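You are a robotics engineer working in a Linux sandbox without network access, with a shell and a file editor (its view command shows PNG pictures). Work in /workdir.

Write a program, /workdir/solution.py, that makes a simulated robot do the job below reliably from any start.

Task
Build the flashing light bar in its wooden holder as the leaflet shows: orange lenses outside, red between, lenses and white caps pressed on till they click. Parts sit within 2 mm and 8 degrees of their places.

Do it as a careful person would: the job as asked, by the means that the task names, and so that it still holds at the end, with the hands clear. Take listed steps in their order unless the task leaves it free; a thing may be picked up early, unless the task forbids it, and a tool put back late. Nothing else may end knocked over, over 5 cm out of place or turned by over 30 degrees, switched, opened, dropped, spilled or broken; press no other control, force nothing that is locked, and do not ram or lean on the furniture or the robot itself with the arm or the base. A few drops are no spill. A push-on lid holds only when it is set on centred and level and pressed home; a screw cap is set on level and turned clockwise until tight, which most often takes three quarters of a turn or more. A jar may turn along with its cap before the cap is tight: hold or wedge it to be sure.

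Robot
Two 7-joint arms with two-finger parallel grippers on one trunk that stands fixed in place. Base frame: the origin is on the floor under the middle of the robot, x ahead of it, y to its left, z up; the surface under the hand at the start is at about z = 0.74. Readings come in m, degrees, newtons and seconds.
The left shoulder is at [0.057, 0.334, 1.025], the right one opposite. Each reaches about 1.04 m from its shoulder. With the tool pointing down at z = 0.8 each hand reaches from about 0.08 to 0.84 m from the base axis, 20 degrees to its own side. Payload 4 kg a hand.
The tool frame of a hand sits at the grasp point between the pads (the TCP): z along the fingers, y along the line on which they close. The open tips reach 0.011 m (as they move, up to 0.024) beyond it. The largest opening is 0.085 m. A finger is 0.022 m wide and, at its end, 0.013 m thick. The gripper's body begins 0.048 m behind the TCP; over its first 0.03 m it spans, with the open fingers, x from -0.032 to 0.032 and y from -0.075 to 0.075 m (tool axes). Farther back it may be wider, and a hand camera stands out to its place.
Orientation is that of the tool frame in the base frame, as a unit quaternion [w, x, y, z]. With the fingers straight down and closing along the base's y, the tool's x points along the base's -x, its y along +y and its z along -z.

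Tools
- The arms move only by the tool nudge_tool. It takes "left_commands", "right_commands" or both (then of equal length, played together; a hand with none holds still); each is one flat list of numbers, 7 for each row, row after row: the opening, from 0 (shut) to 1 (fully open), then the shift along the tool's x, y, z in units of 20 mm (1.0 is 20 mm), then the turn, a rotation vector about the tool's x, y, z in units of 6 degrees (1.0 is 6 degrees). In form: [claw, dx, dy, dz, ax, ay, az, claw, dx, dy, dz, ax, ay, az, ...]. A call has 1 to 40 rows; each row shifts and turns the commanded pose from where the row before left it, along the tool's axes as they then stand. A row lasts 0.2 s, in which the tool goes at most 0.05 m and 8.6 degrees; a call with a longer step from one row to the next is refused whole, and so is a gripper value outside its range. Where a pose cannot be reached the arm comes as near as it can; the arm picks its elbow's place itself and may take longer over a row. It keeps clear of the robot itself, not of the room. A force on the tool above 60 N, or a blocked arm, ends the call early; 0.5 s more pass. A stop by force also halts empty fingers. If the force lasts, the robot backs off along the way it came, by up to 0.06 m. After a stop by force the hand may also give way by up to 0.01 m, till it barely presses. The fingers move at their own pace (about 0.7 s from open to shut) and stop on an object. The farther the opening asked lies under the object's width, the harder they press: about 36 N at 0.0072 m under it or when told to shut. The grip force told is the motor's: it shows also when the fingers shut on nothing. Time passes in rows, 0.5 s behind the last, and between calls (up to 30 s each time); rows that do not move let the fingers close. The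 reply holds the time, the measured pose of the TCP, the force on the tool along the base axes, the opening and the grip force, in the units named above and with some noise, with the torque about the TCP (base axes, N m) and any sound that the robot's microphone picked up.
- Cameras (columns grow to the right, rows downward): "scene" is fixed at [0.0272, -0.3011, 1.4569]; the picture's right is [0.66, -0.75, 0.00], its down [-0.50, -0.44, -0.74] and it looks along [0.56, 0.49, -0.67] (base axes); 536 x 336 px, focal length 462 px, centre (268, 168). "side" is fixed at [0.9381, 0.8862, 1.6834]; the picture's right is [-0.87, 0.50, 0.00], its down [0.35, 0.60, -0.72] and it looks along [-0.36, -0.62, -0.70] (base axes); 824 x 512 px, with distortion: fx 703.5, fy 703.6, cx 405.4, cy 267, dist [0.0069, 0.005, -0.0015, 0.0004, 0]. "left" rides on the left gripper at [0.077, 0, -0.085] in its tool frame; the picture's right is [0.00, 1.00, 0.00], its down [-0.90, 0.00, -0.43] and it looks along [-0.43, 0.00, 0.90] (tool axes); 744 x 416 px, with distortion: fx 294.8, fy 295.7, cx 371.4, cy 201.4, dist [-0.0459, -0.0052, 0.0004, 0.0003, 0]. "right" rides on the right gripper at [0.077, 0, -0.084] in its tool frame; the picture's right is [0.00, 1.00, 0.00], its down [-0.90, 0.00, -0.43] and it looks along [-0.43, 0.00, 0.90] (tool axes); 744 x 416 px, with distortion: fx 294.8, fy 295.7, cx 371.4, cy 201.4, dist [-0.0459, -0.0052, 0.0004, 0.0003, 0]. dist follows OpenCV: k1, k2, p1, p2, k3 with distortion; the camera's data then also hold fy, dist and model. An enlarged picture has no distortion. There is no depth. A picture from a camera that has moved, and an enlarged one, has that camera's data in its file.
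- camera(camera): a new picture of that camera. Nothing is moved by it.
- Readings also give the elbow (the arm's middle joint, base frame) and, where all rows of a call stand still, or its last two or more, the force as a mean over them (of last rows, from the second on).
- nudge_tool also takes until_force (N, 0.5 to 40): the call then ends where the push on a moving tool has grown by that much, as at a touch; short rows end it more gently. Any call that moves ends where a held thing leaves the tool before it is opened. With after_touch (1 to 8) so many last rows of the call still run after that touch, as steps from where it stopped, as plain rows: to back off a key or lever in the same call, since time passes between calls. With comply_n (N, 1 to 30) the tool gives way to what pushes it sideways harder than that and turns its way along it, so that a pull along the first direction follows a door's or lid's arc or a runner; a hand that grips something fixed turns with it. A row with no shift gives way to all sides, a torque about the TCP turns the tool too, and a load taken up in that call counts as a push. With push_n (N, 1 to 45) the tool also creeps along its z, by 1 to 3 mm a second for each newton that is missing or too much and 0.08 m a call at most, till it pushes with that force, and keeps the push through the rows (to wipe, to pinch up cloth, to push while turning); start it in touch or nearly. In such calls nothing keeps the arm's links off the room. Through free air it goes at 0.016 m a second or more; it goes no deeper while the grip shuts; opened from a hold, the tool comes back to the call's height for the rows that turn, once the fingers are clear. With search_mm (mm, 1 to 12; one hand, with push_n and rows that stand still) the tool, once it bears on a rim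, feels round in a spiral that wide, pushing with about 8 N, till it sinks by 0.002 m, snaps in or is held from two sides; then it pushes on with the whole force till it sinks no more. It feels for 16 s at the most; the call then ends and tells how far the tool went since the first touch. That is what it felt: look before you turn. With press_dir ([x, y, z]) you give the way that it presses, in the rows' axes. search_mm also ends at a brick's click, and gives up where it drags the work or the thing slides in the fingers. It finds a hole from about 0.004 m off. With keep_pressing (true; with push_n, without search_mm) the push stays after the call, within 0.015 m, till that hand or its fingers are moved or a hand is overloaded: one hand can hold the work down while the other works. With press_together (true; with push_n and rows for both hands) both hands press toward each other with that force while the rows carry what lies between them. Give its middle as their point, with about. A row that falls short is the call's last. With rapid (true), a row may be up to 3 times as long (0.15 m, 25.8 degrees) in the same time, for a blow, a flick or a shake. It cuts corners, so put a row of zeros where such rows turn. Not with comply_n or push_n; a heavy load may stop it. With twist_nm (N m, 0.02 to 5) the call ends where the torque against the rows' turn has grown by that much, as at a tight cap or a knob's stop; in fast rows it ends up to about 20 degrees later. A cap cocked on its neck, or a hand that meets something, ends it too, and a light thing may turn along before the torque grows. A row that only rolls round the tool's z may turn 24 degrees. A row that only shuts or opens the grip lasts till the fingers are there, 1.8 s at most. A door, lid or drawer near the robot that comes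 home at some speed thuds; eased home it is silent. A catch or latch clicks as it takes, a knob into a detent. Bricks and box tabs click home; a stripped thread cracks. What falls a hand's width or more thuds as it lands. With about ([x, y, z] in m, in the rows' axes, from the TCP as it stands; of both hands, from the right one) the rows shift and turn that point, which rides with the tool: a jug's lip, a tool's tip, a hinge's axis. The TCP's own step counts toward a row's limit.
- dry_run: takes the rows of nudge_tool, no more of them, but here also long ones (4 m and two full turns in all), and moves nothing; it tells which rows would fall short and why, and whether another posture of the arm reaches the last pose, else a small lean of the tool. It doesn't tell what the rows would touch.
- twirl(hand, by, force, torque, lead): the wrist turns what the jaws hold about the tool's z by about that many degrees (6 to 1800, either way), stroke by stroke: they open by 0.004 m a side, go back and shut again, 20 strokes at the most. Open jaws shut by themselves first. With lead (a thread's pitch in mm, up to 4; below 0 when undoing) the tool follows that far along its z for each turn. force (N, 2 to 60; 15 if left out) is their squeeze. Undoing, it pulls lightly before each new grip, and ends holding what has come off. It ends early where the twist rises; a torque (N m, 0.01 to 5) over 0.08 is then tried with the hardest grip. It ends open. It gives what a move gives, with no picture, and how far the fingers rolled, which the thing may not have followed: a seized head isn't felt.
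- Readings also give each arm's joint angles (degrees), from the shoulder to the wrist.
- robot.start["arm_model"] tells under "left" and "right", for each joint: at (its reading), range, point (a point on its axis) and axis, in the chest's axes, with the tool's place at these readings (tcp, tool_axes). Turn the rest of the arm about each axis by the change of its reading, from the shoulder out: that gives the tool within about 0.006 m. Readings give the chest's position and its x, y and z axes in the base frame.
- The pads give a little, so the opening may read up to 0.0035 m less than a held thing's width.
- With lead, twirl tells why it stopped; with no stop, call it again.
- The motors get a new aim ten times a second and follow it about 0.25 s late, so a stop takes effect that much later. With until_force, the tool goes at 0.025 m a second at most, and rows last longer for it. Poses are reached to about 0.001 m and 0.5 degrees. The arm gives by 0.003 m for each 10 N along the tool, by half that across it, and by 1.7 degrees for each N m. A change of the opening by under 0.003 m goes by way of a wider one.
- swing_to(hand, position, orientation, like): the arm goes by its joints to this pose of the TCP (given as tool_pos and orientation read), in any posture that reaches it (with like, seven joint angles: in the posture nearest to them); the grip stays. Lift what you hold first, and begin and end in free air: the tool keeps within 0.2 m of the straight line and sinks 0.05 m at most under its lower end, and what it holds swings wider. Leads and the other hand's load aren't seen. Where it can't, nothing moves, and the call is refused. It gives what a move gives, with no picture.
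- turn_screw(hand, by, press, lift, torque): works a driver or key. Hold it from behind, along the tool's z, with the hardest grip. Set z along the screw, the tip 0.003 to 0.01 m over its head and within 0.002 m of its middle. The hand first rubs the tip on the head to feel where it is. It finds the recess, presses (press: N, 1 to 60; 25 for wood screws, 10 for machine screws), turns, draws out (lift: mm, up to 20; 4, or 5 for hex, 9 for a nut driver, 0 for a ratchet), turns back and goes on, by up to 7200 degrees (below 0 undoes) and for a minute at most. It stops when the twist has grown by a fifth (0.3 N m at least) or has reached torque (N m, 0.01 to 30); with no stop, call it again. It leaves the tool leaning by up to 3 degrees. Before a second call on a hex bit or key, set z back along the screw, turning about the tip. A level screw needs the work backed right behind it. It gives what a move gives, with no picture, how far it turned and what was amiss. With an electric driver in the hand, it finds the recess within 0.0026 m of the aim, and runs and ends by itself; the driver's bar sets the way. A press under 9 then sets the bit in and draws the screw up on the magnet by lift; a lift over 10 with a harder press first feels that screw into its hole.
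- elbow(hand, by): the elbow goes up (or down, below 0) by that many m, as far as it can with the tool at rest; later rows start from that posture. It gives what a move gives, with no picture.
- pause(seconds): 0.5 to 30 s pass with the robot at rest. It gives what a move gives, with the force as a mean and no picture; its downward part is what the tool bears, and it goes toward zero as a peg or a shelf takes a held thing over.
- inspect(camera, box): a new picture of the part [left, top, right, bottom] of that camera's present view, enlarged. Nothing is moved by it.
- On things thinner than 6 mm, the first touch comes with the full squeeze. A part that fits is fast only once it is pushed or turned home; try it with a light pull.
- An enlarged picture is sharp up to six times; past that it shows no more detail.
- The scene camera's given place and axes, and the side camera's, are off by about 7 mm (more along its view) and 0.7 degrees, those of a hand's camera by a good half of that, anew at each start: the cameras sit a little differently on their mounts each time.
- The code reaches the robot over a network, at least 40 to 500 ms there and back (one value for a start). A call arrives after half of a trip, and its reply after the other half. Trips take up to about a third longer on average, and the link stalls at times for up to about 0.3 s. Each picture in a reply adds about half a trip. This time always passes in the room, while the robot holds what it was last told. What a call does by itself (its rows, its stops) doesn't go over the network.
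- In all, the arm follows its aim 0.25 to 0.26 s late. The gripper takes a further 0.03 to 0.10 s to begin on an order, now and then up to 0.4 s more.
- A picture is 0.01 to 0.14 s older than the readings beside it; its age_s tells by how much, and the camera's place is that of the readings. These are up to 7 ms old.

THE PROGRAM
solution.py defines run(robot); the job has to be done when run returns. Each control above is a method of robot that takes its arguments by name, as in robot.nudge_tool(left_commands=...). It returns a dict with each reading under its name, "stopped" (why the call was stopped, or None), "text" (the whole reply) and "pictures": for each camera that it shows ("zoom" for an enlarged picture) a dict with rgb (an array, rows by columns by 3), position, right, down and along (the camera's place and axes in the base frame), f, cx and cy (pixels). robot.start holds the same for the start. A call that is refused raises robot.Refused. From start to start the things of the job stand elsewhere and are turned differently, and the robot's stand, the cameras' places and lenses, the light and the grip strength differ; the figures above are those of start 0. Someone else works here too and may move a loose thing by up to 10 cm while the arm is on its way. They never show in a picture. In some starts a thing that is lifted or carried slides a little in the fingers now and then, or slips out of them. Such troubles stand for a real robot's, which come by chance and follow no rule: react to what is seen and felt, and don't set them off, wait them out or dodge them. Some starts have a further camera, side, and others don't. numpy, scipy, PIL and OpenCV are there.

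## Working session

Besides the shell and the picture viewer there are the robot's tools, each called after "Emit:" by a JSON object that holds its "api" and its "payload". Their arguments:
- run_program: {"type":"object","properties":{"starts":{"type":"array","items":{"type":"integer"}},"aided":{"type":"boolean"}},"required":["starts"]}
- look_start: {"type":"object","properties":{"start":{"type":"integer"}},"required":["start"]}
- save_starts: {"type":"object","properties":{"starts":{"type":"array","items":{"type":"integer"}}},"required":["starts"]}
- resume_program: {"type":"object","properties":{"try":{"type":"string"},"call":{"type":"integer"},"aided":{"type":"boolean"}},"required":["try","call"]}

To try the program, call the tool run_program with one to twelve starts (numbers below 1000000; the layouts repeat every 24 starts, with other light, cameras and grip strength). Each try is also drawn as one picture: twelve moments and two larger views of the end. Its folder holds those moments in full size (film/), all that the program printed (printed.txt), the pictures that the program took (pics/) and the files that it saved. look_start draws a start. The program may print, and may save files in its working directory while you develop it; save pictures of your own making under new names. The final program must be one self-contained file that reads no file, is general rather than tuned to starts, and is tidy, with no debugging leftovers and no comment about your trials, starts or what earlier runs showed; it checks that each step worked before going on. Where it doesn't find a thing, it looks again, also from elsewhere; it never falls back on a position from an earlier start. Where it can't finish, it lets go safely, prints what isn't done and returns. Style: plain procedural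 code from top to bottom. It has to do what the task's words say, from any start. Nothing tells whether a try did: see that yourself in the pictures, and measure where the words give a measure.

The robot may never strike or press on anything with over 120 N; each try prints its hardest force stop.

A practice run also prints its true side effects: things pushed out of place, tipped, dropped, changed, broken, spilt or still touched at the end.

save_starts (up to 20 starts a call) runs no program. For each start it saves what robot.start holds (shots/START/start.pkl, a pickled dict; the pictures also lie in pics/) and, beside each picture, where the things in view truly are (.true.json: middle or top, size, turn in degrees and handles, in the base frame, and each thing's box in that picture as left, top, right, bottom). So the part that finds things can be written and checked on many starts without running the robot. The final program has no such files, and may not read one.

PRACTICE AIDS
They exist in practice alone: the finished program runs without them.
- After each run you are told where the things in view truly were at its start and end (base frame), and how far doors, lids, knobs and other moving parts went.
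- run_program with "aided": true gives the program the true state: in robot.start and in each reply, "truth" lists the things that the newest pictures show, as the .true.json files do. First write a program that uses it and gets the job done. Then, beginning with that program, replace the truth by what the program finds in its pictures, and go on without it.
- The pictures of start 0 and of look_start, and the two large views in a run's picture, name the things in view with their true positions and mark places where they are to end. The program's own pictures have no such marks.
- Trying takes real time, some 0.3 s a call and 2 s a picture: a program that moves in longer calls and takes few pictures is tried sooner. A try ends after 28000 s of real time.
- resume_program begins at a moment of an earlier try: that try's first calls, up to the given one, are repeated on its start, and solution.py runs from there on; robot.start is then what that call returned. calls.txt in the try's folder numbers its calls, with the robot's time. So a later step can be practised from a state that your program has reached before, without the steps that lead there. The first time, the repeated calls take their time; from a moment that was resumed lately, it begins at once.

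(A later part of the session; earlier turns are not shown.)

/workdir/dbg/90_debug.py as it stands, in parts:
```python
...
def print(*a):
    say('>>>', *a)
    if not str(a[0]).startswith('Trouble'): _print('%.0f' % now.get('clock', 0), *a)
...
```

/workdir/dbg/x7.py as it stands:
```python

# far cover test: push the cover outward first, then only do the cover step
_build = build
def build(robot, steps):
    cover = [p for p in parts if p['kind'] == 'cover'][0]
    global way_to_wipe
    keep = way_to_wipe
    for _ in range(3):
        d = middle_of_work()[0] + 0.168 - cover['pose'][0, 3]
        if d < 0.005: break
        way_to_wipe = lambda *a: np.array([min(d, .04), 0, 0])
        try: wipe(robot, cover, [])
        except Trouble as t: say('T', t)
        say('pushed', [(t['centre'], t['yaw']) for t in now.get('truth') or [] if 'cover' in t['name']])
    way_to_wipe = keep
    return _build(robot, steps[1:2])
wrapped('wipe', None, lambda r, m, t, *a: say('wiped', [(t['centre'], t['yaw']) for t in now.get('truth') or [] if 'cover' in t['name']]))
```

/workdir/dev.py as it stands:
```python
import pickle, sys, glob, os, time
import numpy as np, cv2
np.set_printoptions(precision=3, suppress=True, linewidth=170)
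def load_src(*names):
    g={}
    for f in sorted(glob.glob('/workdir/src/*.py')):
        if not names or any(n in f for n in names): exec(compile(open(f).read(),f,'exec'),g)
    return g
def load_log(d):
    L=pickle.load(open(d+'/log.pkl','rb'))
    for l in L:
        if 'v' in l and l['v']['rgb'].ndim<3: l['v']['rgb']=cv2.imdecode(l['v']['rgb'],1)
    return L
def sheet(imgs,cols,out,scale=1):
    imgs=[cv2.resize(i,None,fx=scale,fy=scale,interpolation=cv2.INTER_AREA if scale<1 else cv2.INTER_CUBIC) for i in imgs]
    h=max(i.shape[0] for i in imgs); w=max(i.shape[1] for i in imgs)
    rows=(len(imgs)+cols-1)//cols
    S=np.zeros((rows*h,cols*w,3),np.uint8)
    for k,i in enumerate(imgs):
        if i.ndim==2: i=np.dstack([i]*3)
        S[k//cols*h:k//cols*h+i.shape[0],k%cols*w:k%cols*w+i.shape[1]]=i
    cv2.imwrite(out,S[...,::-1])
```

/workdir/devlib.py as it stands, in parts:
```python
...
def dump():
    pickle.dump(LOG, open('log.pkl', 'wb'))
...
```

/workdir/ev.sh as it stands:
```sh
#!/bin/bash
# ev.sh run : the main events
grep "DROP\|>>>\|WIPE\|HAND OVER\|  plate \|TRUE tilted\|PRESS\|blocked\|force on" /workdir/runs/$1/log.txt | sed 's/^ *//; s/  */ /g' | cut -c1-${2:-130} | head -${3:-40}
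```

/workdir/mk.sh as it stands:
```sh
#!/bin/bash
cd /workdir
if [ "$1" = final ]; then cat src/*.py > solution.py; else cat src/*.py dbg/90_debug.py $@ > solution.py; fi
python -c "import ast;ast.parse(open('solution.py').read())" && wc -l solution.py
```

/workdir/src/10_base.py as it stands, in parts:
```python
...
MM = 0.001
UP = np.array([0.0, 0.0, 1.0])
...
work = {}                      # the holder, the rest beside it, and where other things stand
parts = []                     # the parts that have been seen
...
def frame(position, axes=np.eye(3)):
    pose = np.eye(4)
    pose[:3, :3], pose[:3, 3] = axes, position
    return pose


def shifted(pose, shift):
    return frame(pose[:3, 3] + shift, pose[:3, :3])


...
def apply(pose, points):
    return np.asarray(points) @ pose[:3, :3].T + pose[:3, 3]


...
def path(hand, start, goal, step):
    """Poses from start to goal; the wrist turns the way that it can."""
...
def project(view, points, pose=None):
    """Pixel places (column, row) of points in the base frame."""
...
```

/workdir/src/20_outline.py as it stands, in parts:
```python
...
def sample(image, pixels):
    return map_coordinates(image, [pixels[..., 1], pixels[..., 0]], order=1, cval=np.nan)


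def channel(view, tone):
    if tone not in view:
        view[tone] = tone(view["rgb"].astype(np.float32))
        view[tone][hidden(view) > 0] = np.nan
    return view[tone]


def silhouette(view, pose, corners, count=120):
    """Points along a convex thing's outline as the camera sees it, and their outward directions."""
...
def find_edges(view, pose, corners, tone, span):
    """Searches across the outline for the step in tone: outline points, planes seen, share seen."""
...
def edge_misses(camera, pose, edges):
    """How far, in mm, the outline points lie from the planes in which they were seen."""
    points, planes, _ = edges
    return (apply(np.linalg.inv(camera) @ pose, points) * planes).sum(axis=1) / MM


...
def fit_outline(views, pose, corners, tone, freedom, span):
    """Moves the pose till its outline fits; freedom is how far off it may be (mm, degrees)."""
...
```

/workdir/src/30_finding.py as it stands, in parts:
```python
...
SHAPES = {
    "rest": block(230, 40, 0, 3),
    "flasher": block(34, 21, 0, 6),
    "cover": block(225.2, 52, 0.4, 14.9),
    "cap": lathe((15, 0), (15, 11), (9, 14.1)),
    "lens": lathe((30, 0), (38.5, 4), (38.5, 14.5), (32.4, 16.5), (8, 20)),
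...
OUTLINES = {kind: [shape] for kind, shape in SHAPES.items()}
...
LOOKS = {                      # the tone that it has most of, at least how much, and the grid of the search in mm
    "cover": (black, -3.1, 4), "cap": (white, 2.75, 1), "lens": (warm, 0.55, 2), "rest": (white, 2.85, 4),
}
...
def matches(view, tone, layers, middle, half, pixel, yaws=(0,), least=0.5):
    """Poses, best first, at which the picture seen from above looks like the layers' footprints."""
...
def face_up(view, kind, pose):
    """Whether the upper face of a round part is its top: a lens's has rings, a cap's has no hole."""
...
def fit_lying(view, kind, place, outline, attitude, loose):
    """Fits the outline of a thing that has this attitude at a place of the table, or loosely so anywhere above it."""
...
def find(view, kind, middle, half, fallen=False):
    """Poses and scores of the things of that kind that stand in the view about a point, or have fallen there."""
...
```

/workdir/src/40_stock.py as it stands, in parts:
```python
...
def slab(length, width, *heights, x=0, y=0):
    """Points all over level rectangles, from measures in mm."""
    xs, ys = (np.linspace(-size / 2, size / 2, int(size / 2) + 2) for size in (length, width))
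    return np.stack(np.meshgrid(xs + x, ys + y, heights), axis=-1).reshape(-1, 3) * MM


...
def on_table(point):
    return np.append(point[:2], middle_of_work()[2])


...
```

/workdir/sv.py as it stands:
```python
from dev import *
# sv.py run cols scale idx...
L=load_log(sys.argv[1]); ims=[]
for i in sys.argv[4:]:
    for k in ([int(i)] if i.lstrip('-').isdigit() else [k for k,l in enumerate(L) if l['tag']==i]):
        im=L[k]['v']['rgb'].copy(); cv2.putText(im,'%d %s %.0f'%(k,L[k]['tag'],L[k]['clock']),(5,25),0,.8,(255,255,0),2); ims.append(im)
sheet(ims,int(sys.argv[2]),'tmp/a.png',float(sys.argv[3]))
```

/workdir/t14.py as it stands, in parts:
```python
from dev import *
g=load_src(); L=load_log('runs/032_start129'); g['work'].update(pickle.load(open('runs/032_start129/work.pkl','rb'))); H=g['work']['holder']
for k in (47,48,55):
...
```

```bash
cd /workdir && ./mk.sh && cat e2.sh
```

```text
1642 solution.py
#!/bin/bash
for d in runs/$1_start*; do echo "== $d"; ./ev.sh ${d#runs/} 200 200 | sed 's/>>> Trouble: //; s/the fingers did not close.*/NOCLOSE/; s/the fingers met.*/MET/; s/the \(.*\) slipped.*/slip \1/; s/WIPE flasher/WIPE/; s/plate True/P+/; s/ \(left\|right\) yaw.*//; s/TRUE tilted.*\] .* /T/' | awk '{$1=int($1); print}' | tr '\n' ';' | cut -c1-${2:-900}; echo; done
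```

Emit:
{"api": "run_program", "payload": {"starts": [41,65,39,36], "aided": true}}

```text
start 41: the program ran to its end; ended at 885 s after 371 calls; force stops 0; side effects: none; picture: runs/036_start41/film.png
truly, at the start (base frame, m): flasher unit middle [0.644, 0.205, 0.743], turned 144.0 degrees; flasher unit middle [0.506, 0.063, 0.743], turned -18.0 degrees; flasher unit middle [0.686, 0.303, 0.743], turned 172.0 degrees; flasher unit middle [0.813, -0.137, 0.743], turned 99.0 degrees; black front cover middle [0.821, 0.018, 0.748], turned 100.0 degrees; white post cap middle [0.749, 0.141, 0.747], turned -116.0 degrees; white post cap middle [0.75, 0.253, 0.747], turned -80.0 degrees; orange lens middle [0.577, -0.084, 0.75], turned -100.0 degrees; red lens middle [0.527, -0.009, 0.75], turned -101.0 degrees; red lens middle [0.641, -0.113, 0.75], turned -95.0 degrees; orange lens middle [0.563, -0.158, 0.75], turned 137.0 degrees; red signal lamp middle [0.54, 0.41, 0.752], turned -89.0 degrees; teal round cell middle [0.6, 0.395, 0.751], turned -90.0 degrees; green signal lamp middle [0.54, 0.46, 0.752], turned -85.0 degrees; blue relay middle [0.547, 0.512, 0.758], turned -95.0 degrees; teal round cell middle [0.65, 0.395, 0.751], turned -90.0 degrees
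truly, at the end (base frame, m): flasher unit middle [0.676, 0.03, 0.757], turned -90.0 degrees; flasher unit middle [0.676, 0.079, 0.757], turned -90.0 degrees; flasher unit middle [0.676, 0.127, 0.757], turned -90.0 degrees; flasher unit middle [0.676, -0.018, 0.757], turned -90.0 degrees; black front cover middle [0.676, 0.054, 0.762], turned 90.0 degrees; white post cap middle [0.676, -0.049, 0.777], turned -116.0 degrees; white post cap middle [0.676, 0.157, 0.777], turned -76.0 degrees; orange lens middle [0.676, 0.126, 0.774], turned -61.0 degrees; red lens middle [0.676, 0.078, 0.774], turned -177.0 degrees; red lens middle [0.676, 0.03, 0.774], turned -96.0 degrees; orange lens middle [0.676, -0.018, 0.774], turned -151.0 degrees; grey back plate middle [0.676, 0.054, 0.763], turned -90.0 degrees; yellow t-shirt middle [0.629, -0.375, 0.778]; spacer sleeve middle [0.73, 0.358, 0.756], turned -90.0 degrees; teal round cell middle [0.65, 0.395, 0.751], turned -90.0 degrees; teal round cell middle [0.6, 0.395, 0.751], turned -90.0 degrees
880 The light bar is built.
884 verdict GOOD

start 65: the program ran to its end; ended at 645 s after 303 calls; force stops 0; side effects: none; picture: runs/036_start65/film.png
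truly, at the start (base frame, m): flasher unit middle [0.644, 0.205, 0.743], turned 144.0 degrees; flasher unit middle [0.506, 0.063, 0.743], turned -18.0 degrees; flasher unit middle [0.686, 0.303, 0.743], turned 172.0 degrees; flasher unit middle [0.813, -0.137, 0.743], turned 99.0 degrees; black front cover middle [0.821, 0.018, 0.748], turned 100.0 degrees; white post cap middle [0.749, 0.141, 0.747], turned -116.0 degrees; white post cap middle [0.75, 0.253, 0.747], turned -80.0 degrees; orange lens middle [0.577, -0.084, 0.75], turned -100.0 degrees; red lens middle [0.527, -0.009, 0.75], turned -101.0 degrees; red lens middle [0.641, -0.113, 0.75], turned -95.0 degrees; orange lens middle [0.563, -0.158, 0.75], turned 137.0 degrees; red signal lamp middle [0.54, 0.41, 0.752], turned -89.0 degrees; teal round cell middle [0.6, 0.395, 0.751], turned -90.0 degrees; teal round cell middle [0.65, 0.395, 0.751], turned -90.0 degrees; green signal lamp middle [0.54, 0.46, 0.752], turned -85.0 degrees; yellow t-shirt middle [0.629, -0.375, 0.778]
truly, at the end (base frame, m): flasher unit middle [0.675, 0.031, 0.757], turned -90.0 degrees; flasher unit middle [0.675, 0.08, 0.757], turned -90.0 degrees; flasher unit middle [0.675, 0.128, 0.757], turned -90.0 degrees; flasher unit middle [0.675, -0.017, 0.757], turned -90.0 degrees; black front cover middle [0.676, 0.056, 0.762], turned 90.0 degrees; white post cap middle [0.676, -0.048, 0.777], turned -116.0 degrees; white post cap middle [0.676, 0.158, 0.777], turned -80.0 degrees; orange lens middle [0.676, 0.128, 0.774], turned -100.0 degrees; red lens middle [0.676, 0.08, 0.774], turned -171.0 degrees; red lens middle [0.676, 0.032, 0.774], turned -99.0 degrees; orange lens middle [0.676, -0.016, 0.774], turned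 132.0 degrees; grey back plate middle [0.676, 0.055, 0.763], turned -90.0 degrees; yellow t-shirt middle [0.629, -0.375, 0.778]; spacer sleeve middle [0.73, 0.358, 0.756], turned -90.0 degrees; teal round cell middle [0.65, 0.395, 0.751], turned -90.0 degrees; teal round cell middle [0.6, 0.395, 0.751], turned -90.0 degrees
641 The light bar is built.
645 verdict GOOD

start 39: the program ran to its end; ended at 705 s after 283 calls; force stops 0; side effects: none; picture: runs/036_start39/film.png
truly, at the start (base frame, m): flasher unit middle [0.731, -0.039, 0.743], turned -78.0 degrees; flasher unit middle [0.473, -0.042, 0.743], turned -52.0 degrees; flasher unit middle [0.536, 0.155, 0.743], turned 170.0 degrees; flasher unit middle [0.505, 0.053, 0.753], turned -27.0 degrees; black front cover middle [0.754, -0.214, 0.748], turned -68.0 degrees; white post cap middle [0.736, 0.07, 0.747], turned -117.0 degrees; white post cap middle [0.665, 0.082, 0.747], turned -87.0 degrees; orange lens middle [0.489, -0.194, 0.75], turned -78.0 degrees; red lens middle [0.51, -0.122, 0.75], turned -172.0 degrees; red lens middle [0.606, -0.302, 0.75], turned -172.0 degrees; orange lens middle [0.495, -0.293, 0.75], turned -102.0 degrees; red signal lamp middle [0.49, 0.26, 0.752], turned -89.0 degrees; teal round cell middle [0.55, 0.245, 0.751], turned -90.0 degrees; green signal lamp middle [0.49, 0.31, 0.752], turned -85.0 degrees; teal round cell middle [0.6, 0.245, 0.751], turned -90.0 degrees; blue relay middle [0.497, 0.362, 0.758], turned -95.0 degrees
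truly, at the end (base frame, m): flasher unit middle [0.626, -0.071, 0.757], turned -90.0 degrees; flasher unit middle [0.625, -0.023, 0.757], turned -90.0 degrees; flasher unit middle [0.626, -0.168, 0.757], turned -90.0 degrees; flasher unit middle [0.626, -0.12, 0.757], turned -90.0 degrees; black front cover middle [0.626, -0.094, 0.762], turned -90.0 degrees; white post cap middle [0.626, -0.198, 0.777], turned -115.0 degrees; white post cap middle [0.626, 0.008, 0.777], turned -86.0 degrees; orange lens middle [0.626, -0.022, 0.774], turned -18.0 degrees; red lens middle [0.626, -0.118, 0.774], turned -170.0 degrees; red lens middle [0.626, -0.07, 0.774], turned -167.0 degrees; orange lens middle [0.626, -0.166, 0.774], turned -55.0 degrees; grey back plate middle [0.626, -0.095, 0.763], turned -90.0 degrees; blue relay middle [0.497, 0.362, 0.758], turned -95.0 degrees; yellow fuse carrier middle [0.497, 0.41, 0.752], turned -86.0 degrees; brown probe block middle [0.497, 0.455, 0.752], turned -92.0 degrees; green signal lamp middle [0.49, 0.31, 0.752], turned -85.0 degrees
700 The light bar is built.
704 verdict GOOD

start 36: the program ran to its end; ended at 750 s after 331 calls; force stops 0; side effects: none; picture: runs/036_start36/film.png
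truly, at the start (base frame, m): flasher unit middle [0.553, 0.279, 0.743], turned 120.0 degrees; flasher unit middle [0.618, -0.088, 0.745], turned 138.0 degrees; flasher unit middle [0.728, 0.164, 0.743], turned 82.0 degrees; flasher unit middle [0.768, 0.103, 0.743], turned -139.0 degrees; black front cover middle [0.792, -0.053, 0.748], turned 86.0 degrees; white post cap middle [0.701, 0.236, 0.747], turned -64.0 degrees; white post cap middle [0.747, 0.243, 0.747], turned -27.0 degrees; orange lens middle [0.523, -0.143, 0.75], turned -88.0 degrees; red lens middle [0.556, -0.083, 0.75], turned -104.0 degrees; red lens middle [0.631, -0.163, 0.75], turned 47.0 degrees; orange lens middle [0.567, -0.204, 0.75], turned -94.0 degrees; red signal lamp middle [0.54, 0.36, 0.752], turned -89.0 degrees; teal round cell middle [0.6, 0.345, 0.751], turned -90.0 degrees; teal round cell middle [0.65, 0.345, 0.751], turned -90.0 degrees; green signal lamp middle [0.54, 0.41, 0.752], turned -85.0 degrees; grey back plate middle [0.675, 0.005, 0.763], turned -90.0 degrees
truly, at the end (base frame, m): flasher unit middle [0.676, 0.076, 0.757], turned -90.0 degrees; flasher unit middle [0.676, -0.02, 0.757], turned -90.0 degrees; flasher unit middle [0.675, 0.029, 0.757], turned -90.0 degrees; flasher unit middle [0.675, -0.068, 0.757], turned -90.0 degrees; black front cover middle [0.676, 0.004, 0.762], turned 90.0 degrees; white post cap middle [0.675, 0.107, 0.777], turned -64.0 degrees; white post cap middle [0.676, -0.099, 0.777], turned -56.0 degrees; orange lens middle [0.676, 0.076, 0.774], turned -160.0 degrees; red lens middle [0.676, -0.02, 0.774], turned -103.0 degrees; red lens middle [0.676, 0.028, 0.774], turned 45.0 degrees; orange lens middle [0.676, -0.068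, 0.774], turned -91.0 degrees; grey back plate middle [0.675, 0.004, 0.763], turned -90.0 degrees; yellow t-shirt middle [0.629, -0.425, 0.778]; spacer sleeve middle [0.73, 0.308, 0.756], turned -90.0 degrees; teal round cell middle [0.65, 0.345, 0.751], turned -90.0 degrees; teal round cell middle [0.6, 0.345, 0.751], turned -90.0 degrees
745 The light bar is built.
749 verdict GOOD
```

```bash
cd /workdir; ./e2.sh 036 1200; cat ev.sh lg.sh
```

```text
== runs/036_start36
370 slip cover;423 P+;745 >>> The light bar is built.;749 >>> verdict GOOD;

== runs/036_start39
700 >>> The light bar is built.;704 >>> verdict GOOD;

== runs/036_start41
314 WIPE cover [146.2 -37.2 -0.7];509 the red lens is not where it was seen;540 the orange lens is not where it was seen;595 the red lens is not where it was seen;619 the red lens is not where it was seen;686 T180;686 slip orange lens;738 T180;738 HAND OVER;743 T90;880 >>> The light bar is built.;884 >>> verdict GOOD;

== runs/036_start65
299 WIPE cover [145.9 -36.6 -0.1];641 >>> The light bar is built.;644 >>> verdict GOOD;

#!/bin/bash
# ev.sh run : the main events
grep "DROP\|>>>\|WIPE\|HAND OVER\|  plate \|TRUE tilted\|PRESS\|blocked\|force on" /workdir/runs/$1/log.txt | sed 's/^ *//; s/  */ /g' | cut -c1-${2:-130} | head -${3:-40}
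#!/bin/bash
# lg.sh run from to
grep -v "find.*\[\]" /workdir/runs/$1/log.txt | awk -v a=$2 -v b=$3 '$1>=a && $1<=b' | grep -v "  plan " | sed -e "s/heard None//; s/{'until_force': 4}/feel/; s/ \[\]$//; s/stopped in row \([0-9]*\) (\?[a-z ]*)\?:\?/STOP\1/; s/; the comm.*//; s/play left/L/; s/play right/R/; s/^ *//; s/  */ /g" | cut -c1-${4:-150}
```

```bash
cd /workdir && ./lg.sh 036_start41 495 640 170 | grep -v "feel\|part-goal\|push_n\|carry" | head -70; grep "find lens" runs/036_start41/log.txt | head -5 | cut -c1-250
```

```text
495.7 look #33 view_holder
495.7 find cap ['[1.0 103.0 30.5] y-1 t0 q0.97'] t 0.3
495.7 find cap ['[0.4 -102.1 30.5] y-1 t0 q0.88'] t 0.2
495.7 SEEN cap [1.0 1.0 0.5](-0.0 0.0 89.2) True
495.7 SEEN cap [-1.9 0.5 0.5](-0.0 0.0 89.2) True
495.7 SEEN orange lens [285.5 -111.6 -24.1](0.0 -0.0 89.5) False
495.7 SEEN red lens [237.5 -111.6 -24.1](0.0 -0.0 89.5) False
495.7 SEEN red lens [189.5 -111.6 -24.1](0.0 -0.0 89.5) False
495.7 SEEN orange lens [141.5 -111.6 -24.1](0.0 -0.0 89.5) False
495.7 SEEN orange lens [211.5 -97.8 -24.2](0.0 -0.0 89.6) False
495.7 SEEN red lens [163.5 -97.8 -24.2](0.0 -0.0 89.6) False
495.7 SEEN red lens [115.5 -97.8 -24.2](0.0 -0.0 89.6) False
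495.7 SEEN orange lens [67.5 -97.8 -24.2](0.0 -0.0 89.6) False
495.7 SEEN orange lens [239.8 -33.5 -24.6](-0.0 0.0 90.0) False
495.7 SEEN red lens [191.8 -33.5 -24.6](-0.0 0.0 90.0) False
495.7 SEEN red lens [143.8 -33.5 -24.6](-0.0 0.0 90.0) False
495.7 SEEN orange lens [95.8 -33.5 -24.6](-0.0 0.0 90.0) False
495.7 SEEN orange lens [135.9 -147.7 -24.6](0.0 0.0 88.6) False
495.7 SEEN red lens [87.9 -147.7 -24.6](0.0 0.0 88.6) False
495.7 SEEN red lens [39.9 -147.7 -24.6](0.0 0.0 88.6) False
495.7 SEEN orange lens [-8.1 -147.7 -24.6](0.0 0.0 88.6) False
509.0 look #34 look_again
509.0 >>> Trouble: the red lens is not where it was seen
519.0 look #35 survey
519.0 find lens ['[-111.6 -212.8 0.2] y2 t0 q1.00', '[-97.9 -138.9 0.3] y1 t0 q0.97', '[-147.0 -63.5 -0.1] y-5 t0 q0.79'] t 1.4
519.0 SEEN orange lens [285.5 -111.6 -24.1](0.0 -0.0 89.5) False
519.0 SEEN red lens [237.5 -111.6 -24.1](0.0 -0.0 89.5) False
519.0 SEEN red lens [189.5 -111.6 -24.1](0.0 -0.0 89.5) False
519.0 SEEN orange lens [141.5 -111.6 -24.1](0.0 -0.0 89.5) False
519.0 SEEN orange lens [211.5 -97.8 -24.2](0.0 -0.0 89.6) False
519.0 SEEN red lens [163.5 -97.8 -24.2](0.0 -0.0 89.6) False
519.0 SEEN red lens [115.5 -97.8 -24.2](0.0 -0.0 89.6) False
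519.0 SEEN orange lens [67.5 -97.8 -24.2](0.0 -0.0 89.6) False
519.0 SEEN orange lens [239.8 -33.5 -24.6](-0.0 0.0 90.0) False
519.0 SEEN red lens [191.8 -33.5 -24.6](-0.0 0.0 90.0) False
519.0 SEEN red lens [143.8 -33.5 -24.6](-0.0 0.0 90.0) False
519.0 SEEN orange lens [95.8 -33.5 -24.6](-0.0 0.0 90.0) False
519.0 SEEN orange lens [135.6 -147.0 -24.4](0.0 -0.0 84.8) False
519.0 SEEN red lens [87.6 -147.0 -24.4](0.0 -0.0 84.8) False
519.0 SEEN red lens [39.6 -147.0 -24.4](0.0 -0.0 84.8) False
519.0 SEEN orange lens [-8.4 -147.0 -24.4](0.0 -0.0 84.8) False
530.9 look #36 look_again
530.9 find lens ['[-112.3 -213.1 0.3] y2 t0 q0.87'] t 0.2
530.9 TAKE orange lens right
537.9 R {} miss [-0.3 0.0 0.3] F [0.3, 0.2, 0.1] w 0.0/28N 
539.1 R {} miss [0.2 0.2 -0.9] F [0.3, 0.1, -0.2] w 48.0/0N 
540.4 look #37 look_again
540.4 >>> Trouble: the orange lens is not where it was seen
544.7 look #38 survey
544.7 find lens ['[-98.5 -139.4 0.3] y-1 t0 q0.94', '[-34.0 -167.7 -0.1] y0 t0 q0.93', '[-146.9 -183.0 0.3] y-1 t0 q0.91', '[-148.1 -63.9 0.1] y-2 t0 q0.88'] t 2.5
544.7 SEEN orange lens [211.5 -97.8 -24.2](0.0 -0.0 89.6) False
544.7 SEEN red lens [163.5 -97.8 -24.2](0.0 -0.0 89.6) False
544.7 SEEN red lens [115.5 -97.8 -24.2](0.0 -0.0 89.6) False
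544.7 SEEN orange lens [67.5 -97.8 -24.2](0.0 -0.0 89.6) False
544.7 SEEN orange lens [239.7 -33.9 -24.4](-0.1 0.1 90.5) False
544.7 SEEN red lens [191.7 -33.9 -24.4](-0.1 0.1 90.5) False
544.7 SEEN red lens [143.7 -33.9 -24.4](-0.1 0.1 90.5) False
544.7 SEEN orange lens [95.7 -33.9 -24.4](-0.1 0.1 90.5) False
544.7 SEEN orange lens [136.0 -148.0 -24.2](-0.0 -0.0 88.3) False
544.7 SEEN red lens [88.0 -148.0 -24.2](-0.0 -0.0 88.3) False
544.7 SEEN red lens [40.0 -148.0 -24.2](-0.0 -0.0 88.3) False
544.7 SEEN orange lens [-8.0 -148.0 -24.2](-0.0 -0.0 88.3) False
544.7 SEEN orange lens [255.1 -146.8 -24.0](0.0 0.0 89.0) False
544.7 SEEN red lens [207.1 -146.8 -24.0](0.0 0.0 89.0) False
544.7 SEEN red lens [159.1 -146.8 -24.0](0.0 0.0 89.0) False
544.7 SEEN orange lens [111.1 -146.8 -24.0](0.0 0.0 89.0) False
559.9 look #39 look_again
559.9 find lens ['[-146.9 -183.2 -0.1] y-1 t0 q0.86'] t 0.2
559.9 TAKE orange lens right
567.5 R {} miss [0.5 -1.0 0.2] F [0.5, -0.1, -0.3] w 38.3/34N 
  87.9   find lens [] t 0.0
  87.9   find lens ['[-111.8 -213.4 0.2] y-1 t0 q0.96', '[-97.9 -139.4 0.1] y-0 t0 q0.94', '[-33.6 -167.8 -0.3] y-0 t0 q0.91', '[-147.7 -63.8 -0.3] y-1 t0 q0.84'] t 0.7
  87.9   find lens [] t 0.0
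  87.9   find lens [] t 0.0
 509.0   find lens [] t 0.2
```

```bash
cd /workdir && python - <<'E'
from dev import *
L=load_log('runs/036_start41')
for k in range(33,len(L)):
    l=L[k]
    print(k,l['tag'],round(l['clock']),[(t['name'][:3],t['centre'][:2]) for t in l['truth'] or [] if 'lens' in t['name'] and t['centre'][2]<.76])
E
python sv.py runs/036_start41 3 0.55 34 35 36 37 39 40 41 42 43
```

```text
33 view_holder 496 [('ora', [0.577, -0.084]), ('red', [0.527, -0.009]), ('red', [0.641, -0.113]), ('ora', [0.563, -0.158])]
34 look_again 509 [('ora', [0.577, -0.084]), ('red', [0.527, -0.009]), ('red', [0.641, -0.113]), ('ora', [0.563, -0.158])]
35 survey 519 [('ora', [0.577, -0.084]), ('red', [0.527, -0.009]), ('red', [0.641, -0.113]), ('ora', [0.563, -0.158])]
36 look_again 531 [('ora', [0.577, -0.084]), ('red', [0.527, -0.009]), ('red', [0.641, -0.113]), ('ora', [0.563, -0.158])]
37 look_again 540 [('ora', [0.577, -0.084]), ('red', [0.527, -0.009]), ('red', [0.641, -0.113]), ('ora', [0.528, -0.128])]
38 survey 545 [('ora', [0.577, -0.084]), ('red', [0.527, -0.009]), ('red', [0.641, -0.113]), ('ora', [0.528, -0.128])]
39 look_again 560 [('ora', [0.577, -0.084]), ('red', [0.527, -0.009]), ('red', [0.641, -0.113]), ('ora', [0.528, -0.128])]
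40 look_again 595 [('ora', [0.577, -0.084]), ('red', [0.527, -0.009]), ('red', [0.641, -0.113])]
41 survey 605 [('ora', [0.577, -0.084]), ('red', [0.527, -0.009]), ('red', [0.641, -0.113])]
42 look_again 620 [('ora', [0.577, -0.084]), ('red', [0.527, -0.009]), ('red', [0.641, -0.113])]
43 survey 630 [('ora', [0.577, -0.084]), ('red', [0.527, -0.009]), ('red', [0.641, -0.113])]
44 look_again 645 [('ora', [0.577, -0.084]), ('red', [0.527, -0.009]), ('red', [0.641, -0.113])]
45 look_again 676 [('ora', [0.577, -0.084]), ('red', [0.641, -0.113])]
46 survey 690 [('ora', [0.527, 0.031]), ('red', [0.641, -0.113])]
47 survey 703 [('ora', [0.527, 0.031]), ('red', [0.641, -0.113])]
48 survey 710 [('ora', [0.527, 0.031]), ('red', [0.641, -0.113])]
49 look_again 727 [('ora', [0.527, 0.031]), ('red', [0.641, -0.113])]
50 look_again 782 [('ora', [0.54, 0.001]), ('red', [0.641, -0.113])]
51 look_again 814 [('red', [0.641, -0.113])]
52 look_again 842 [('red', [0.605, -0.103])]
53 view_holder 868 []
54 view_holder 875 []
55 run 884 []
```

View /workdir/tmp/a.png

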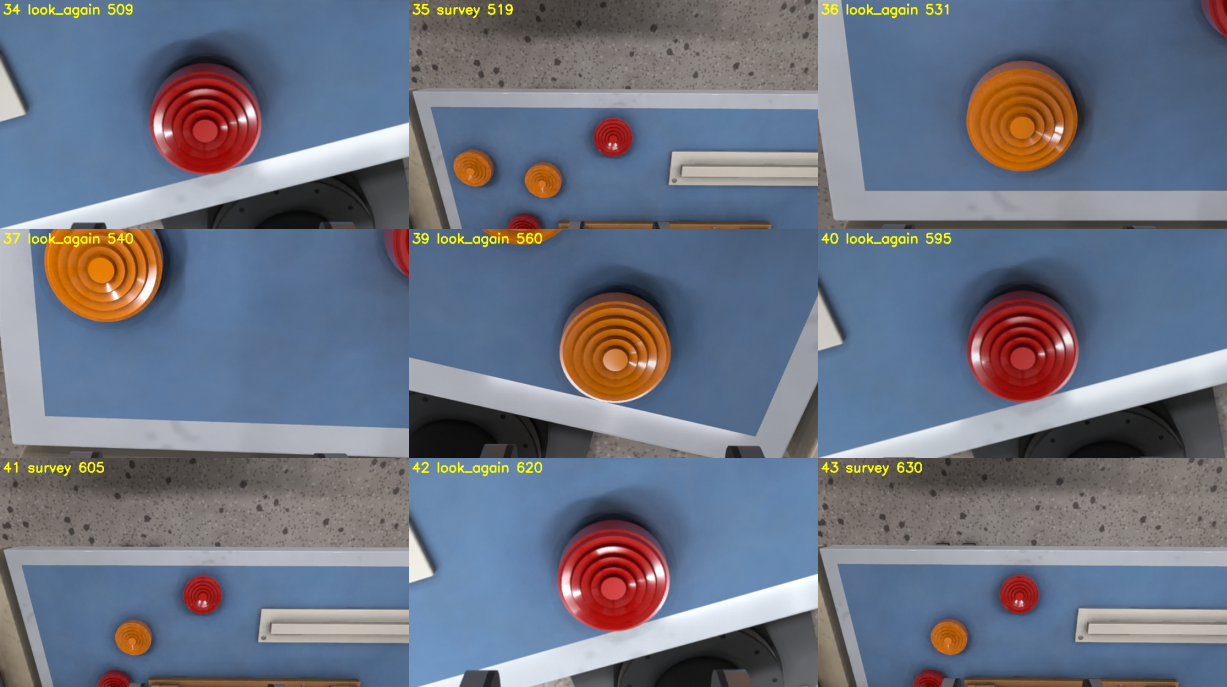

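```bash
cd /workdir && cat > t17.py <<'E'
from dev import *
g=load_src(); globals().update(g)
run='runs/036_start41'
L=load_log(run); work.update(pickle.load(open(run+'/work.pkl','rb')))
ims=[]
for k in (34,40,42,44,36,39):
    v=L[k]['v']; 
    c=min([np.array(t['centre']) for t in L[k]['truth'] if 'lens' in t['name']],key=lambda c:np.linalg.norm(project(v,c)-[372,208]))
    mid=on_table(c)
    pl=matches(v,warm,[(SHAPES['lens'],1)],mid,[.025]*2,2*MM,[0],.5)
    print(k,len(pl),[ (p[:3,3]-mid)/MM for p in pl])
    pose,score=fit_lying(v,'lens',pl[0],SHAPES['lens'],np.eye(3),False)
    print('  ',score,face_up(v,'lens',pose),(pose[:3,3]-mid)/MM)
    im=v['rgb'].copy()
    P,N,vis=find_edges(v,pose,SHAPES['lens'],warm,2*MM)
    m=edge_misses(v['pose'],pose,(P,N,vis))
    for p in project(v,apply(pose,silhouette(v,pose,SHAPES['lens'])[0])): cv2.circle(im,tuple(np.int32(p)),1,(0,0,0),-1)
    for p,e in zip(project(v,apply(pose,P)),m): cv2.circle(im,tuple(np.int32(p)),2,(0,255,0) if abs(e)<.6 else (255,255,0),-1)
    w=np.uint8(np.clip((np.nan_to_num(channel(v,warm))+.5)*180,0,255))
    ims+= [im[60:380,220:540],w[60:380,220:540]]
sheet(ims,4,'tmp/a.png',1)
E
python t17.py
```

```text
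34 1 [array([0., 0., 0.])]
   0.0 True [0.277 0.658 0.179]
40 1 [array([0., 0., 0.])]
   0.0 True [ 0.125  0.681 -0.005]
42 1 [array([0., 0., 0.])]
   0.0 True [0.33  0.865 0.071]
44 1 [array([0., 0., 0.])]
   0.7916666666666666 True [ 0.366  0.876 -0.032]
36 1 [array([ 0., -2.,  0.])]
   0.8666666666666667 True [-0.234 -0.296  0.342]
39 1 [array([0., 0., 0.])]
   0.8583333333333333 True [ 0.174 -0.367 -0.102]
```

View /workdir/tmp/a.png

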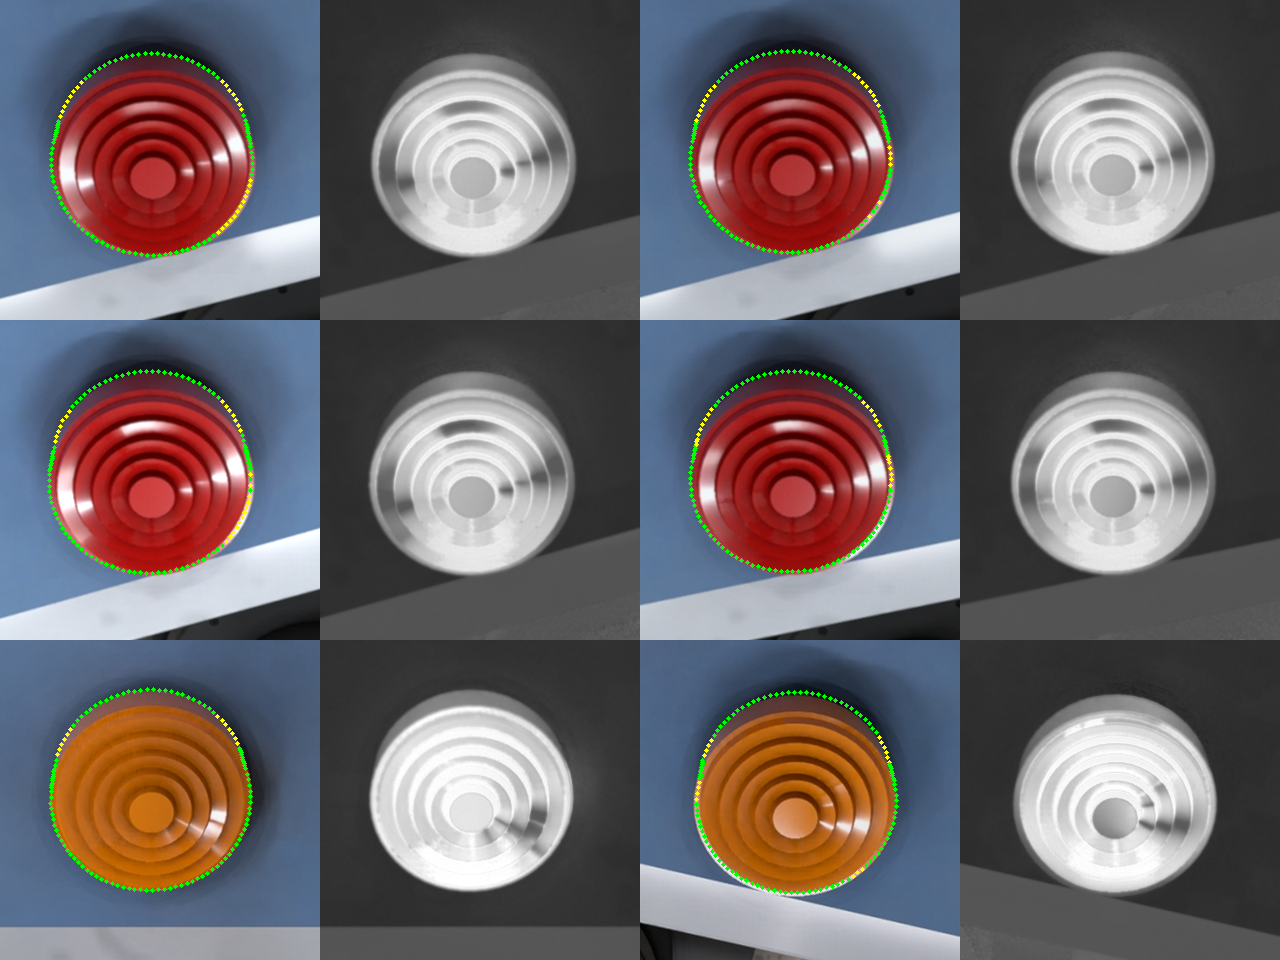

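```bash
cd /workdir && cat > t18.py <<'E'
# re-run the close finder on every logged look_again view, for the true part nearest the picture's middle
from dev import *
from multiprocessing import Pool
g=load_src(); globals().update(g)
KEY={'lens':'lens','cap':'post cap','cover':'cover','flasher':'flasher'}
def one(run):
    try: L=load_log(run); W=pickle.load(open(run+'/work.pkl','rb'))
    except Exception: return []
    if 'rests' not in W: return []
    work.clear(); work.update(W); parts.clear(); out=[]
    for k,l in enumerate(L):
        if l['tag']!='look_again' or not l.get('truth'): continue
        v=l['v']; h,w=v['rgb'].shape[:2]
        c=[(np.linalg.norm(project(v,np.array(t['centre']))-[w/2,h/2]),kind,t) for t in l['truth'] for kind,n in KEY.items() if n in t['name']]
        if not c: continue
        d,kind,t=min(c,key=lambda c:c[0]-30*(c[1]=='cover'))
        if d>60 or t['tilt']>10 or t['centre'][2]>.7515 or kind not in sys.argv[1].split(','): continue
        mid=on_table(np.array(t['centre']))
        f=find(v,kind,mid,[.07 if kind=='cover' else .025]*2)
        out.append((run,k,kind,t['name'],f[0][1] if f else 0,(f[0][0][:2,3]-t['centre'][:2])/MM if f else None))
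    return out
if __name__=='__main__':
    runs=[r for r in sorted(glob.glob('runs/0*_start*')) if int(r[5:8])>=int(sys.argv[2]) and os.path.exists(r+'/log.pkl')]
    with Pool(os.cpu_count()) as P: R=sum(P.map(one,runs),[])
    pickle.dump(R,open('tmp/t18.pkl','wb'))
    for kind in sys.argv[1].split(','):
        r=[x for x in R if x[2]==kind]; q=np.array([x[4] for x in r])
        print(kind,len(r),'missed',(q==0).sum(),'quantiles',np.quantile(q[q>0],[0,.01,.05,.25,.5]))
        print('  ',[(x[0][5:],x[1]) for x in r if x[4]==0][:30])
E
nproc; time python t18.py lens,cap,cover,flasher 20
```

```text
2
lens 207 missed 7 quantiles [0.708 0.717 0.775 0.817 0.838]
   [('023_start48', 38), ('023_start48', 41), ('023_start54', 40), ('023_start54', 44), ('036_start41', 34), ('036_start41', 40), ('036_start41', 42)]
cap 101 missed 0 quantiles [0.975 0.975 1.    1.    1.   ]
   []
cover 72 missed 1 quantiles [0.794 0.813 0.833 0.921 0.958]
   [('022_start51', 14)]
flasher 541 missed 7 quantiles [0.724 0.742 0.777 0.826 0.841]
   [('023_start54', 47), ('023_start54', 48), ('023_start54', 49), ('023_start54', 50), ('023_start54', 52), ('023_start54', 53), ('023_start54', 55)]
real	7m34.883s
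user	13m34.318s
sys	0m18.060s
```

```bash
cd /workdir && cat > t19.py <<'E'
# tone samples of true and false lens fits
from dev import *
from multiprocessing import Pool
g=load_src()
exec('''
def fit_lying2(view, kind, place, outline, attitude, loose):
    tone, least, pixel = LOOKS[kind]
    body, span = SHAPES[kind] @ attitude.T, 2 + 2 * pixel
    inner = frame(-(body.max(0) + body.min(0)) / 2, attitude)
    pose = shifted(place, UP * np.ptp(body[:, 2]) / 2)
    pose, score = fit_outline([view], pose, apply(inner, outline), tone, (span, span, 0.3, 0.2, 0.2, 4), span)
    return pose@inner, score, [sample(channel(view, tone), project(view, apply(pose, apply(inner, OUTLINES[kind][0]) * s))) for s in (.8,.6,.4)]
''',g); globals().update(g)
def one(run):
    try: L=load_log(run); W=pickle.load(open(run+'/work.pkl','rb'))
    except Exception: return []
    if 'rests' not in W: return []
    work.clear(); work.update(W); out=[]
    for k,l in enumerate(L):
        if not l.get('truth') or l['tag'] not in('look_again','survey'): continue
        v=l['v']; h,w=v['rgb'].shape[:2]
        T=[t for t in l['truth'] if 'lens' in t['name']]
        e=v['pose']; mid=e[:3,3]+e[:3,2]*(.74-e[2,3])/e[2,2]
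        if l['tag']=='look_again':
            c=[t for t in T if np.linalg.norm(project(v,np.array(t['centre']))-[w/2,h/2])<60]
            if not c: continue
            mid=np.array(c[0]['centre']); half=(.025,.025)
        else: half=(.16,.22)
        for pl in matches(v,warm,[(SHAPES['lens'],1)],on_table(mid),half,2*MM,[0],.5)[:14]:
            top=0.8*(SHAPES['lens']*[1,1,0]+SHAPES['lens'].max(0)*UP)
            first=sample(channel(v,warm),project(v,apply(pl,top)))
            if not (first>.3).mean()>.3: continue
            pose,score,S=fit_lying2(v,'lens',pl,SHAPES['lens'],np.eye(3),False)
            d=min([np.linalg.norm(pose[:2,3]-t['centre'][:2]) for t in T] or [1])
            out.append((run,k,l['tag'],d,score,first,S,pose[:3,3]-W['holder'][:3,3]))
    return out
if __name__=='__main__':
    runs=[r for r in sorted(glob.glob('runs/0*_start*')) if int(r[5:8]) in (23,28,29,32,36) and os.path.exists(r+'/log.pkl')]
    with Pool(2) as P: R=sum(P.map(one,runs),[])
    pickle.dump(R,open('tmp/t19.pkl','wb')); print(len(R))
E
time python t19.py; python - <<'E'
import pickle,numpy as np
np.set_printoptions(precision=2,suppress=True,linewidth=170)
R=pickle.load(open('/workdir/tmp/t19.pkl','rb'))
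T=[r for r in R if r[3]<.004 and r[4]>.58]; F=[r for r in R if r[3]>.025 and r[4]>.45]
print(len(T),len(F))
for name,f in (('first>.55',lambda r:(r[5]>.55).mean()),('first>.45',lambda r:(r[5]>.45).mean()),('.8>.55',lambda r:(r[6][0]>.55).mean()),('.8>.45',lambda r:(r[6][0]>.45).mean()),('.6>.55',lambda r:(r[6][1]>.55).mean()),('.6>.45',lambda r:(r[6][1]>.45).mean()),('all>.5',lambda r:(np.array(r[6])>.5).mean())):
    print(name,np.quantile([f(r) for r in T],[0,.01,.03,.1,.5]),np.sort([f(r) for r in F])[::-1][:10])
for r in sorted(F,key=lambda r:-r[4])[:14]: print(r[0][5:],r[1],r[2],'%.2f'%r[4],r[7],np.nanmedian(r[6][0]).round(2))
E
```

```text
465
365 0
first>.55 [0.33 0.35 0.49 0.69 0.89] []
first>.45 [0.41 0.49 0.64 0.8  0.94] []
.8>.55 [0.2  0.28 0.46 0.6  0.84] []
.8>.45 [0.32 0.37 0.68 0.82 0.93] []
.6>.55 [0.35 0.38 0.59 0.69 0.84] []
.6>.45 [0.37 0.42 0.74 0.84 0.91] []
all>.5 [0.33 0.38 0.62 0.84 0.91] []
real	0m43.317s
user	1m16.144s
sys	0m2.530s
```

```bash
cd /workdir && python - <<'E'
from dev import *
g=load_src(); globals().update(g)
R=pickle.load(open('/workdir/tmp/t19.pkl','rb'))
T=[r for r in R if r[3]<.004 and r[4]>.58]
T.sort(key=lambda r:(r[6][0]>.55).mean())
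ims=[];C={}
for r in T[:24]:
    if r[0] not in C: C[r[0]]=(load_log(r[0]),pickle.load(open(r[0]+'/work.pkl','rb')))
    L,W=C[r[0]]; v=L[r[1]]['v']; c=W['holder'][:3,3]+r[7]+UP*.01; p=project(v,c); s=int(v['f']*.032/np.linalg.norm(v['pose'][:3,3]-c))
    im=cv2.resize(cv2.getRectSubPix(v['rgb'],(2*s,2*s),tuple(map(float,p))),(200,200))
    cv2.putText(im,'%s %d'%(r[0][5:].replace('_start',' '),r[1]),(2,14),0,.5,(255,255,0),1)
    cv2.putText(im,'q%.2f %.2f %.2f n%.1f'%(r[4],(r[6][0]>.55).mean(),(r[6][0]>.45).mean(),np.isnan(r[6][0]).mean()),(2,194),0,.5,(255,255,0),1); ims.append(im)
sheet(ims,6,'tmp/a.png')
# wood
for run,(L,W) in C.items():
    x=[]
    for l in L[:10]:
        v=l['v']; pts=apply(W['holder'],np.vstack([slab(120,6,8,y=33),slab(120,6,8,y=-33)]))
        x.append(np.nanquantile(sample(channel(v,warm),project(v,pts)),[.5,.9]))
    print(run,np.max(x,0))
E
```

```text
runs/023_start54 [0.334 0.346]
runs/028_start83 [0.318 0.333]
runs/032_start126 [0.318 0.333]
runs/032_start125 [0.359 0.373]
runs/029_start97 [0.326 0.339]
runs/028_start80 [0.313 0.33 ]
runs/032_start127 [0.31  0.323]
runs/036_start41 [0.318 0.329]
runs/028_start82 [0.294 0.311]
runs/023_start48 [0.333 0.347]
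runs/028_start79 [0.333 0.346]
```

View /workdir/tmp/a.png

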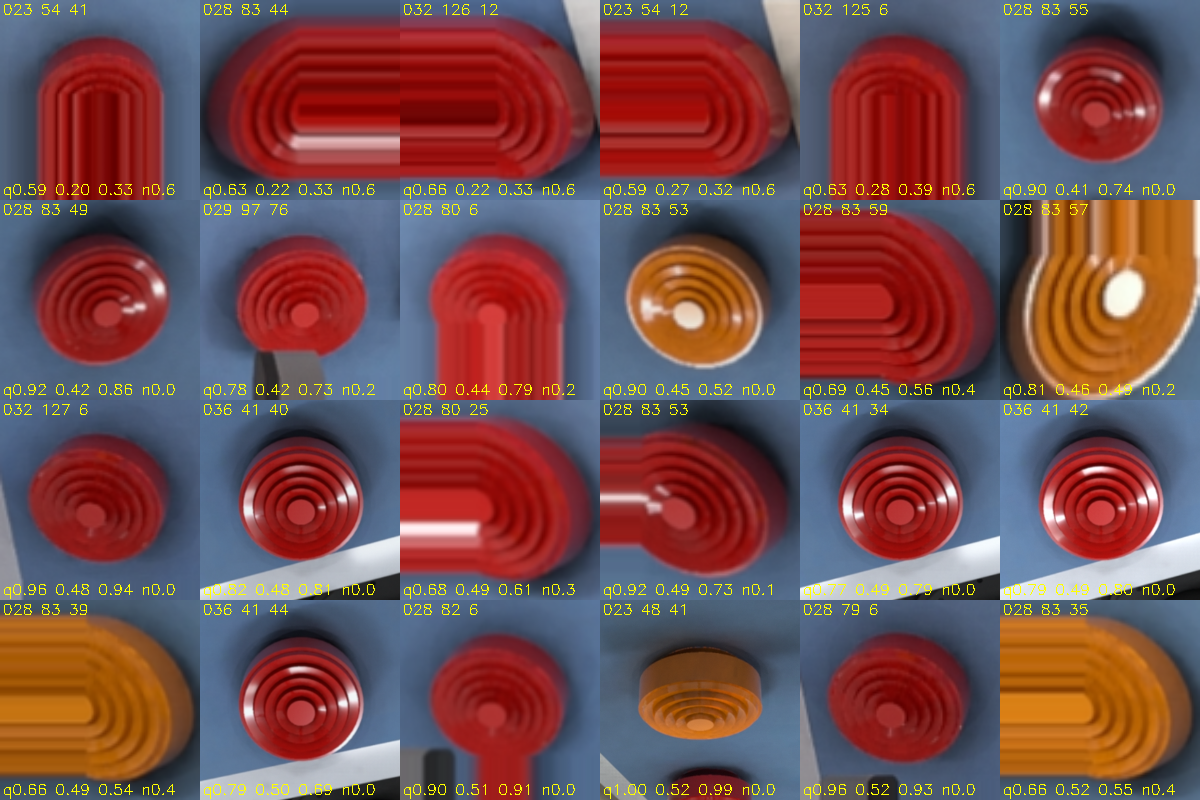

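```bash
cd /workdir && python - <<'E'
from dev import *
ims=[]
for run,ks in (('023_start54',(47,48,50,55,40,44)),('022_start51',(14,)),('023_start48',(38,41))):
    L=load_log('runs/'+run)
    for k in ks:
        im=L[k]['v']['rgb'].copy(); cv2.putText(im,'%s %d'%(run,k),(5,25),0,.8,(255,255,0),2); ims.append(im)
sheet(ims,3,'tmp/a.png',.55)
E
```

```text
(no output)
```

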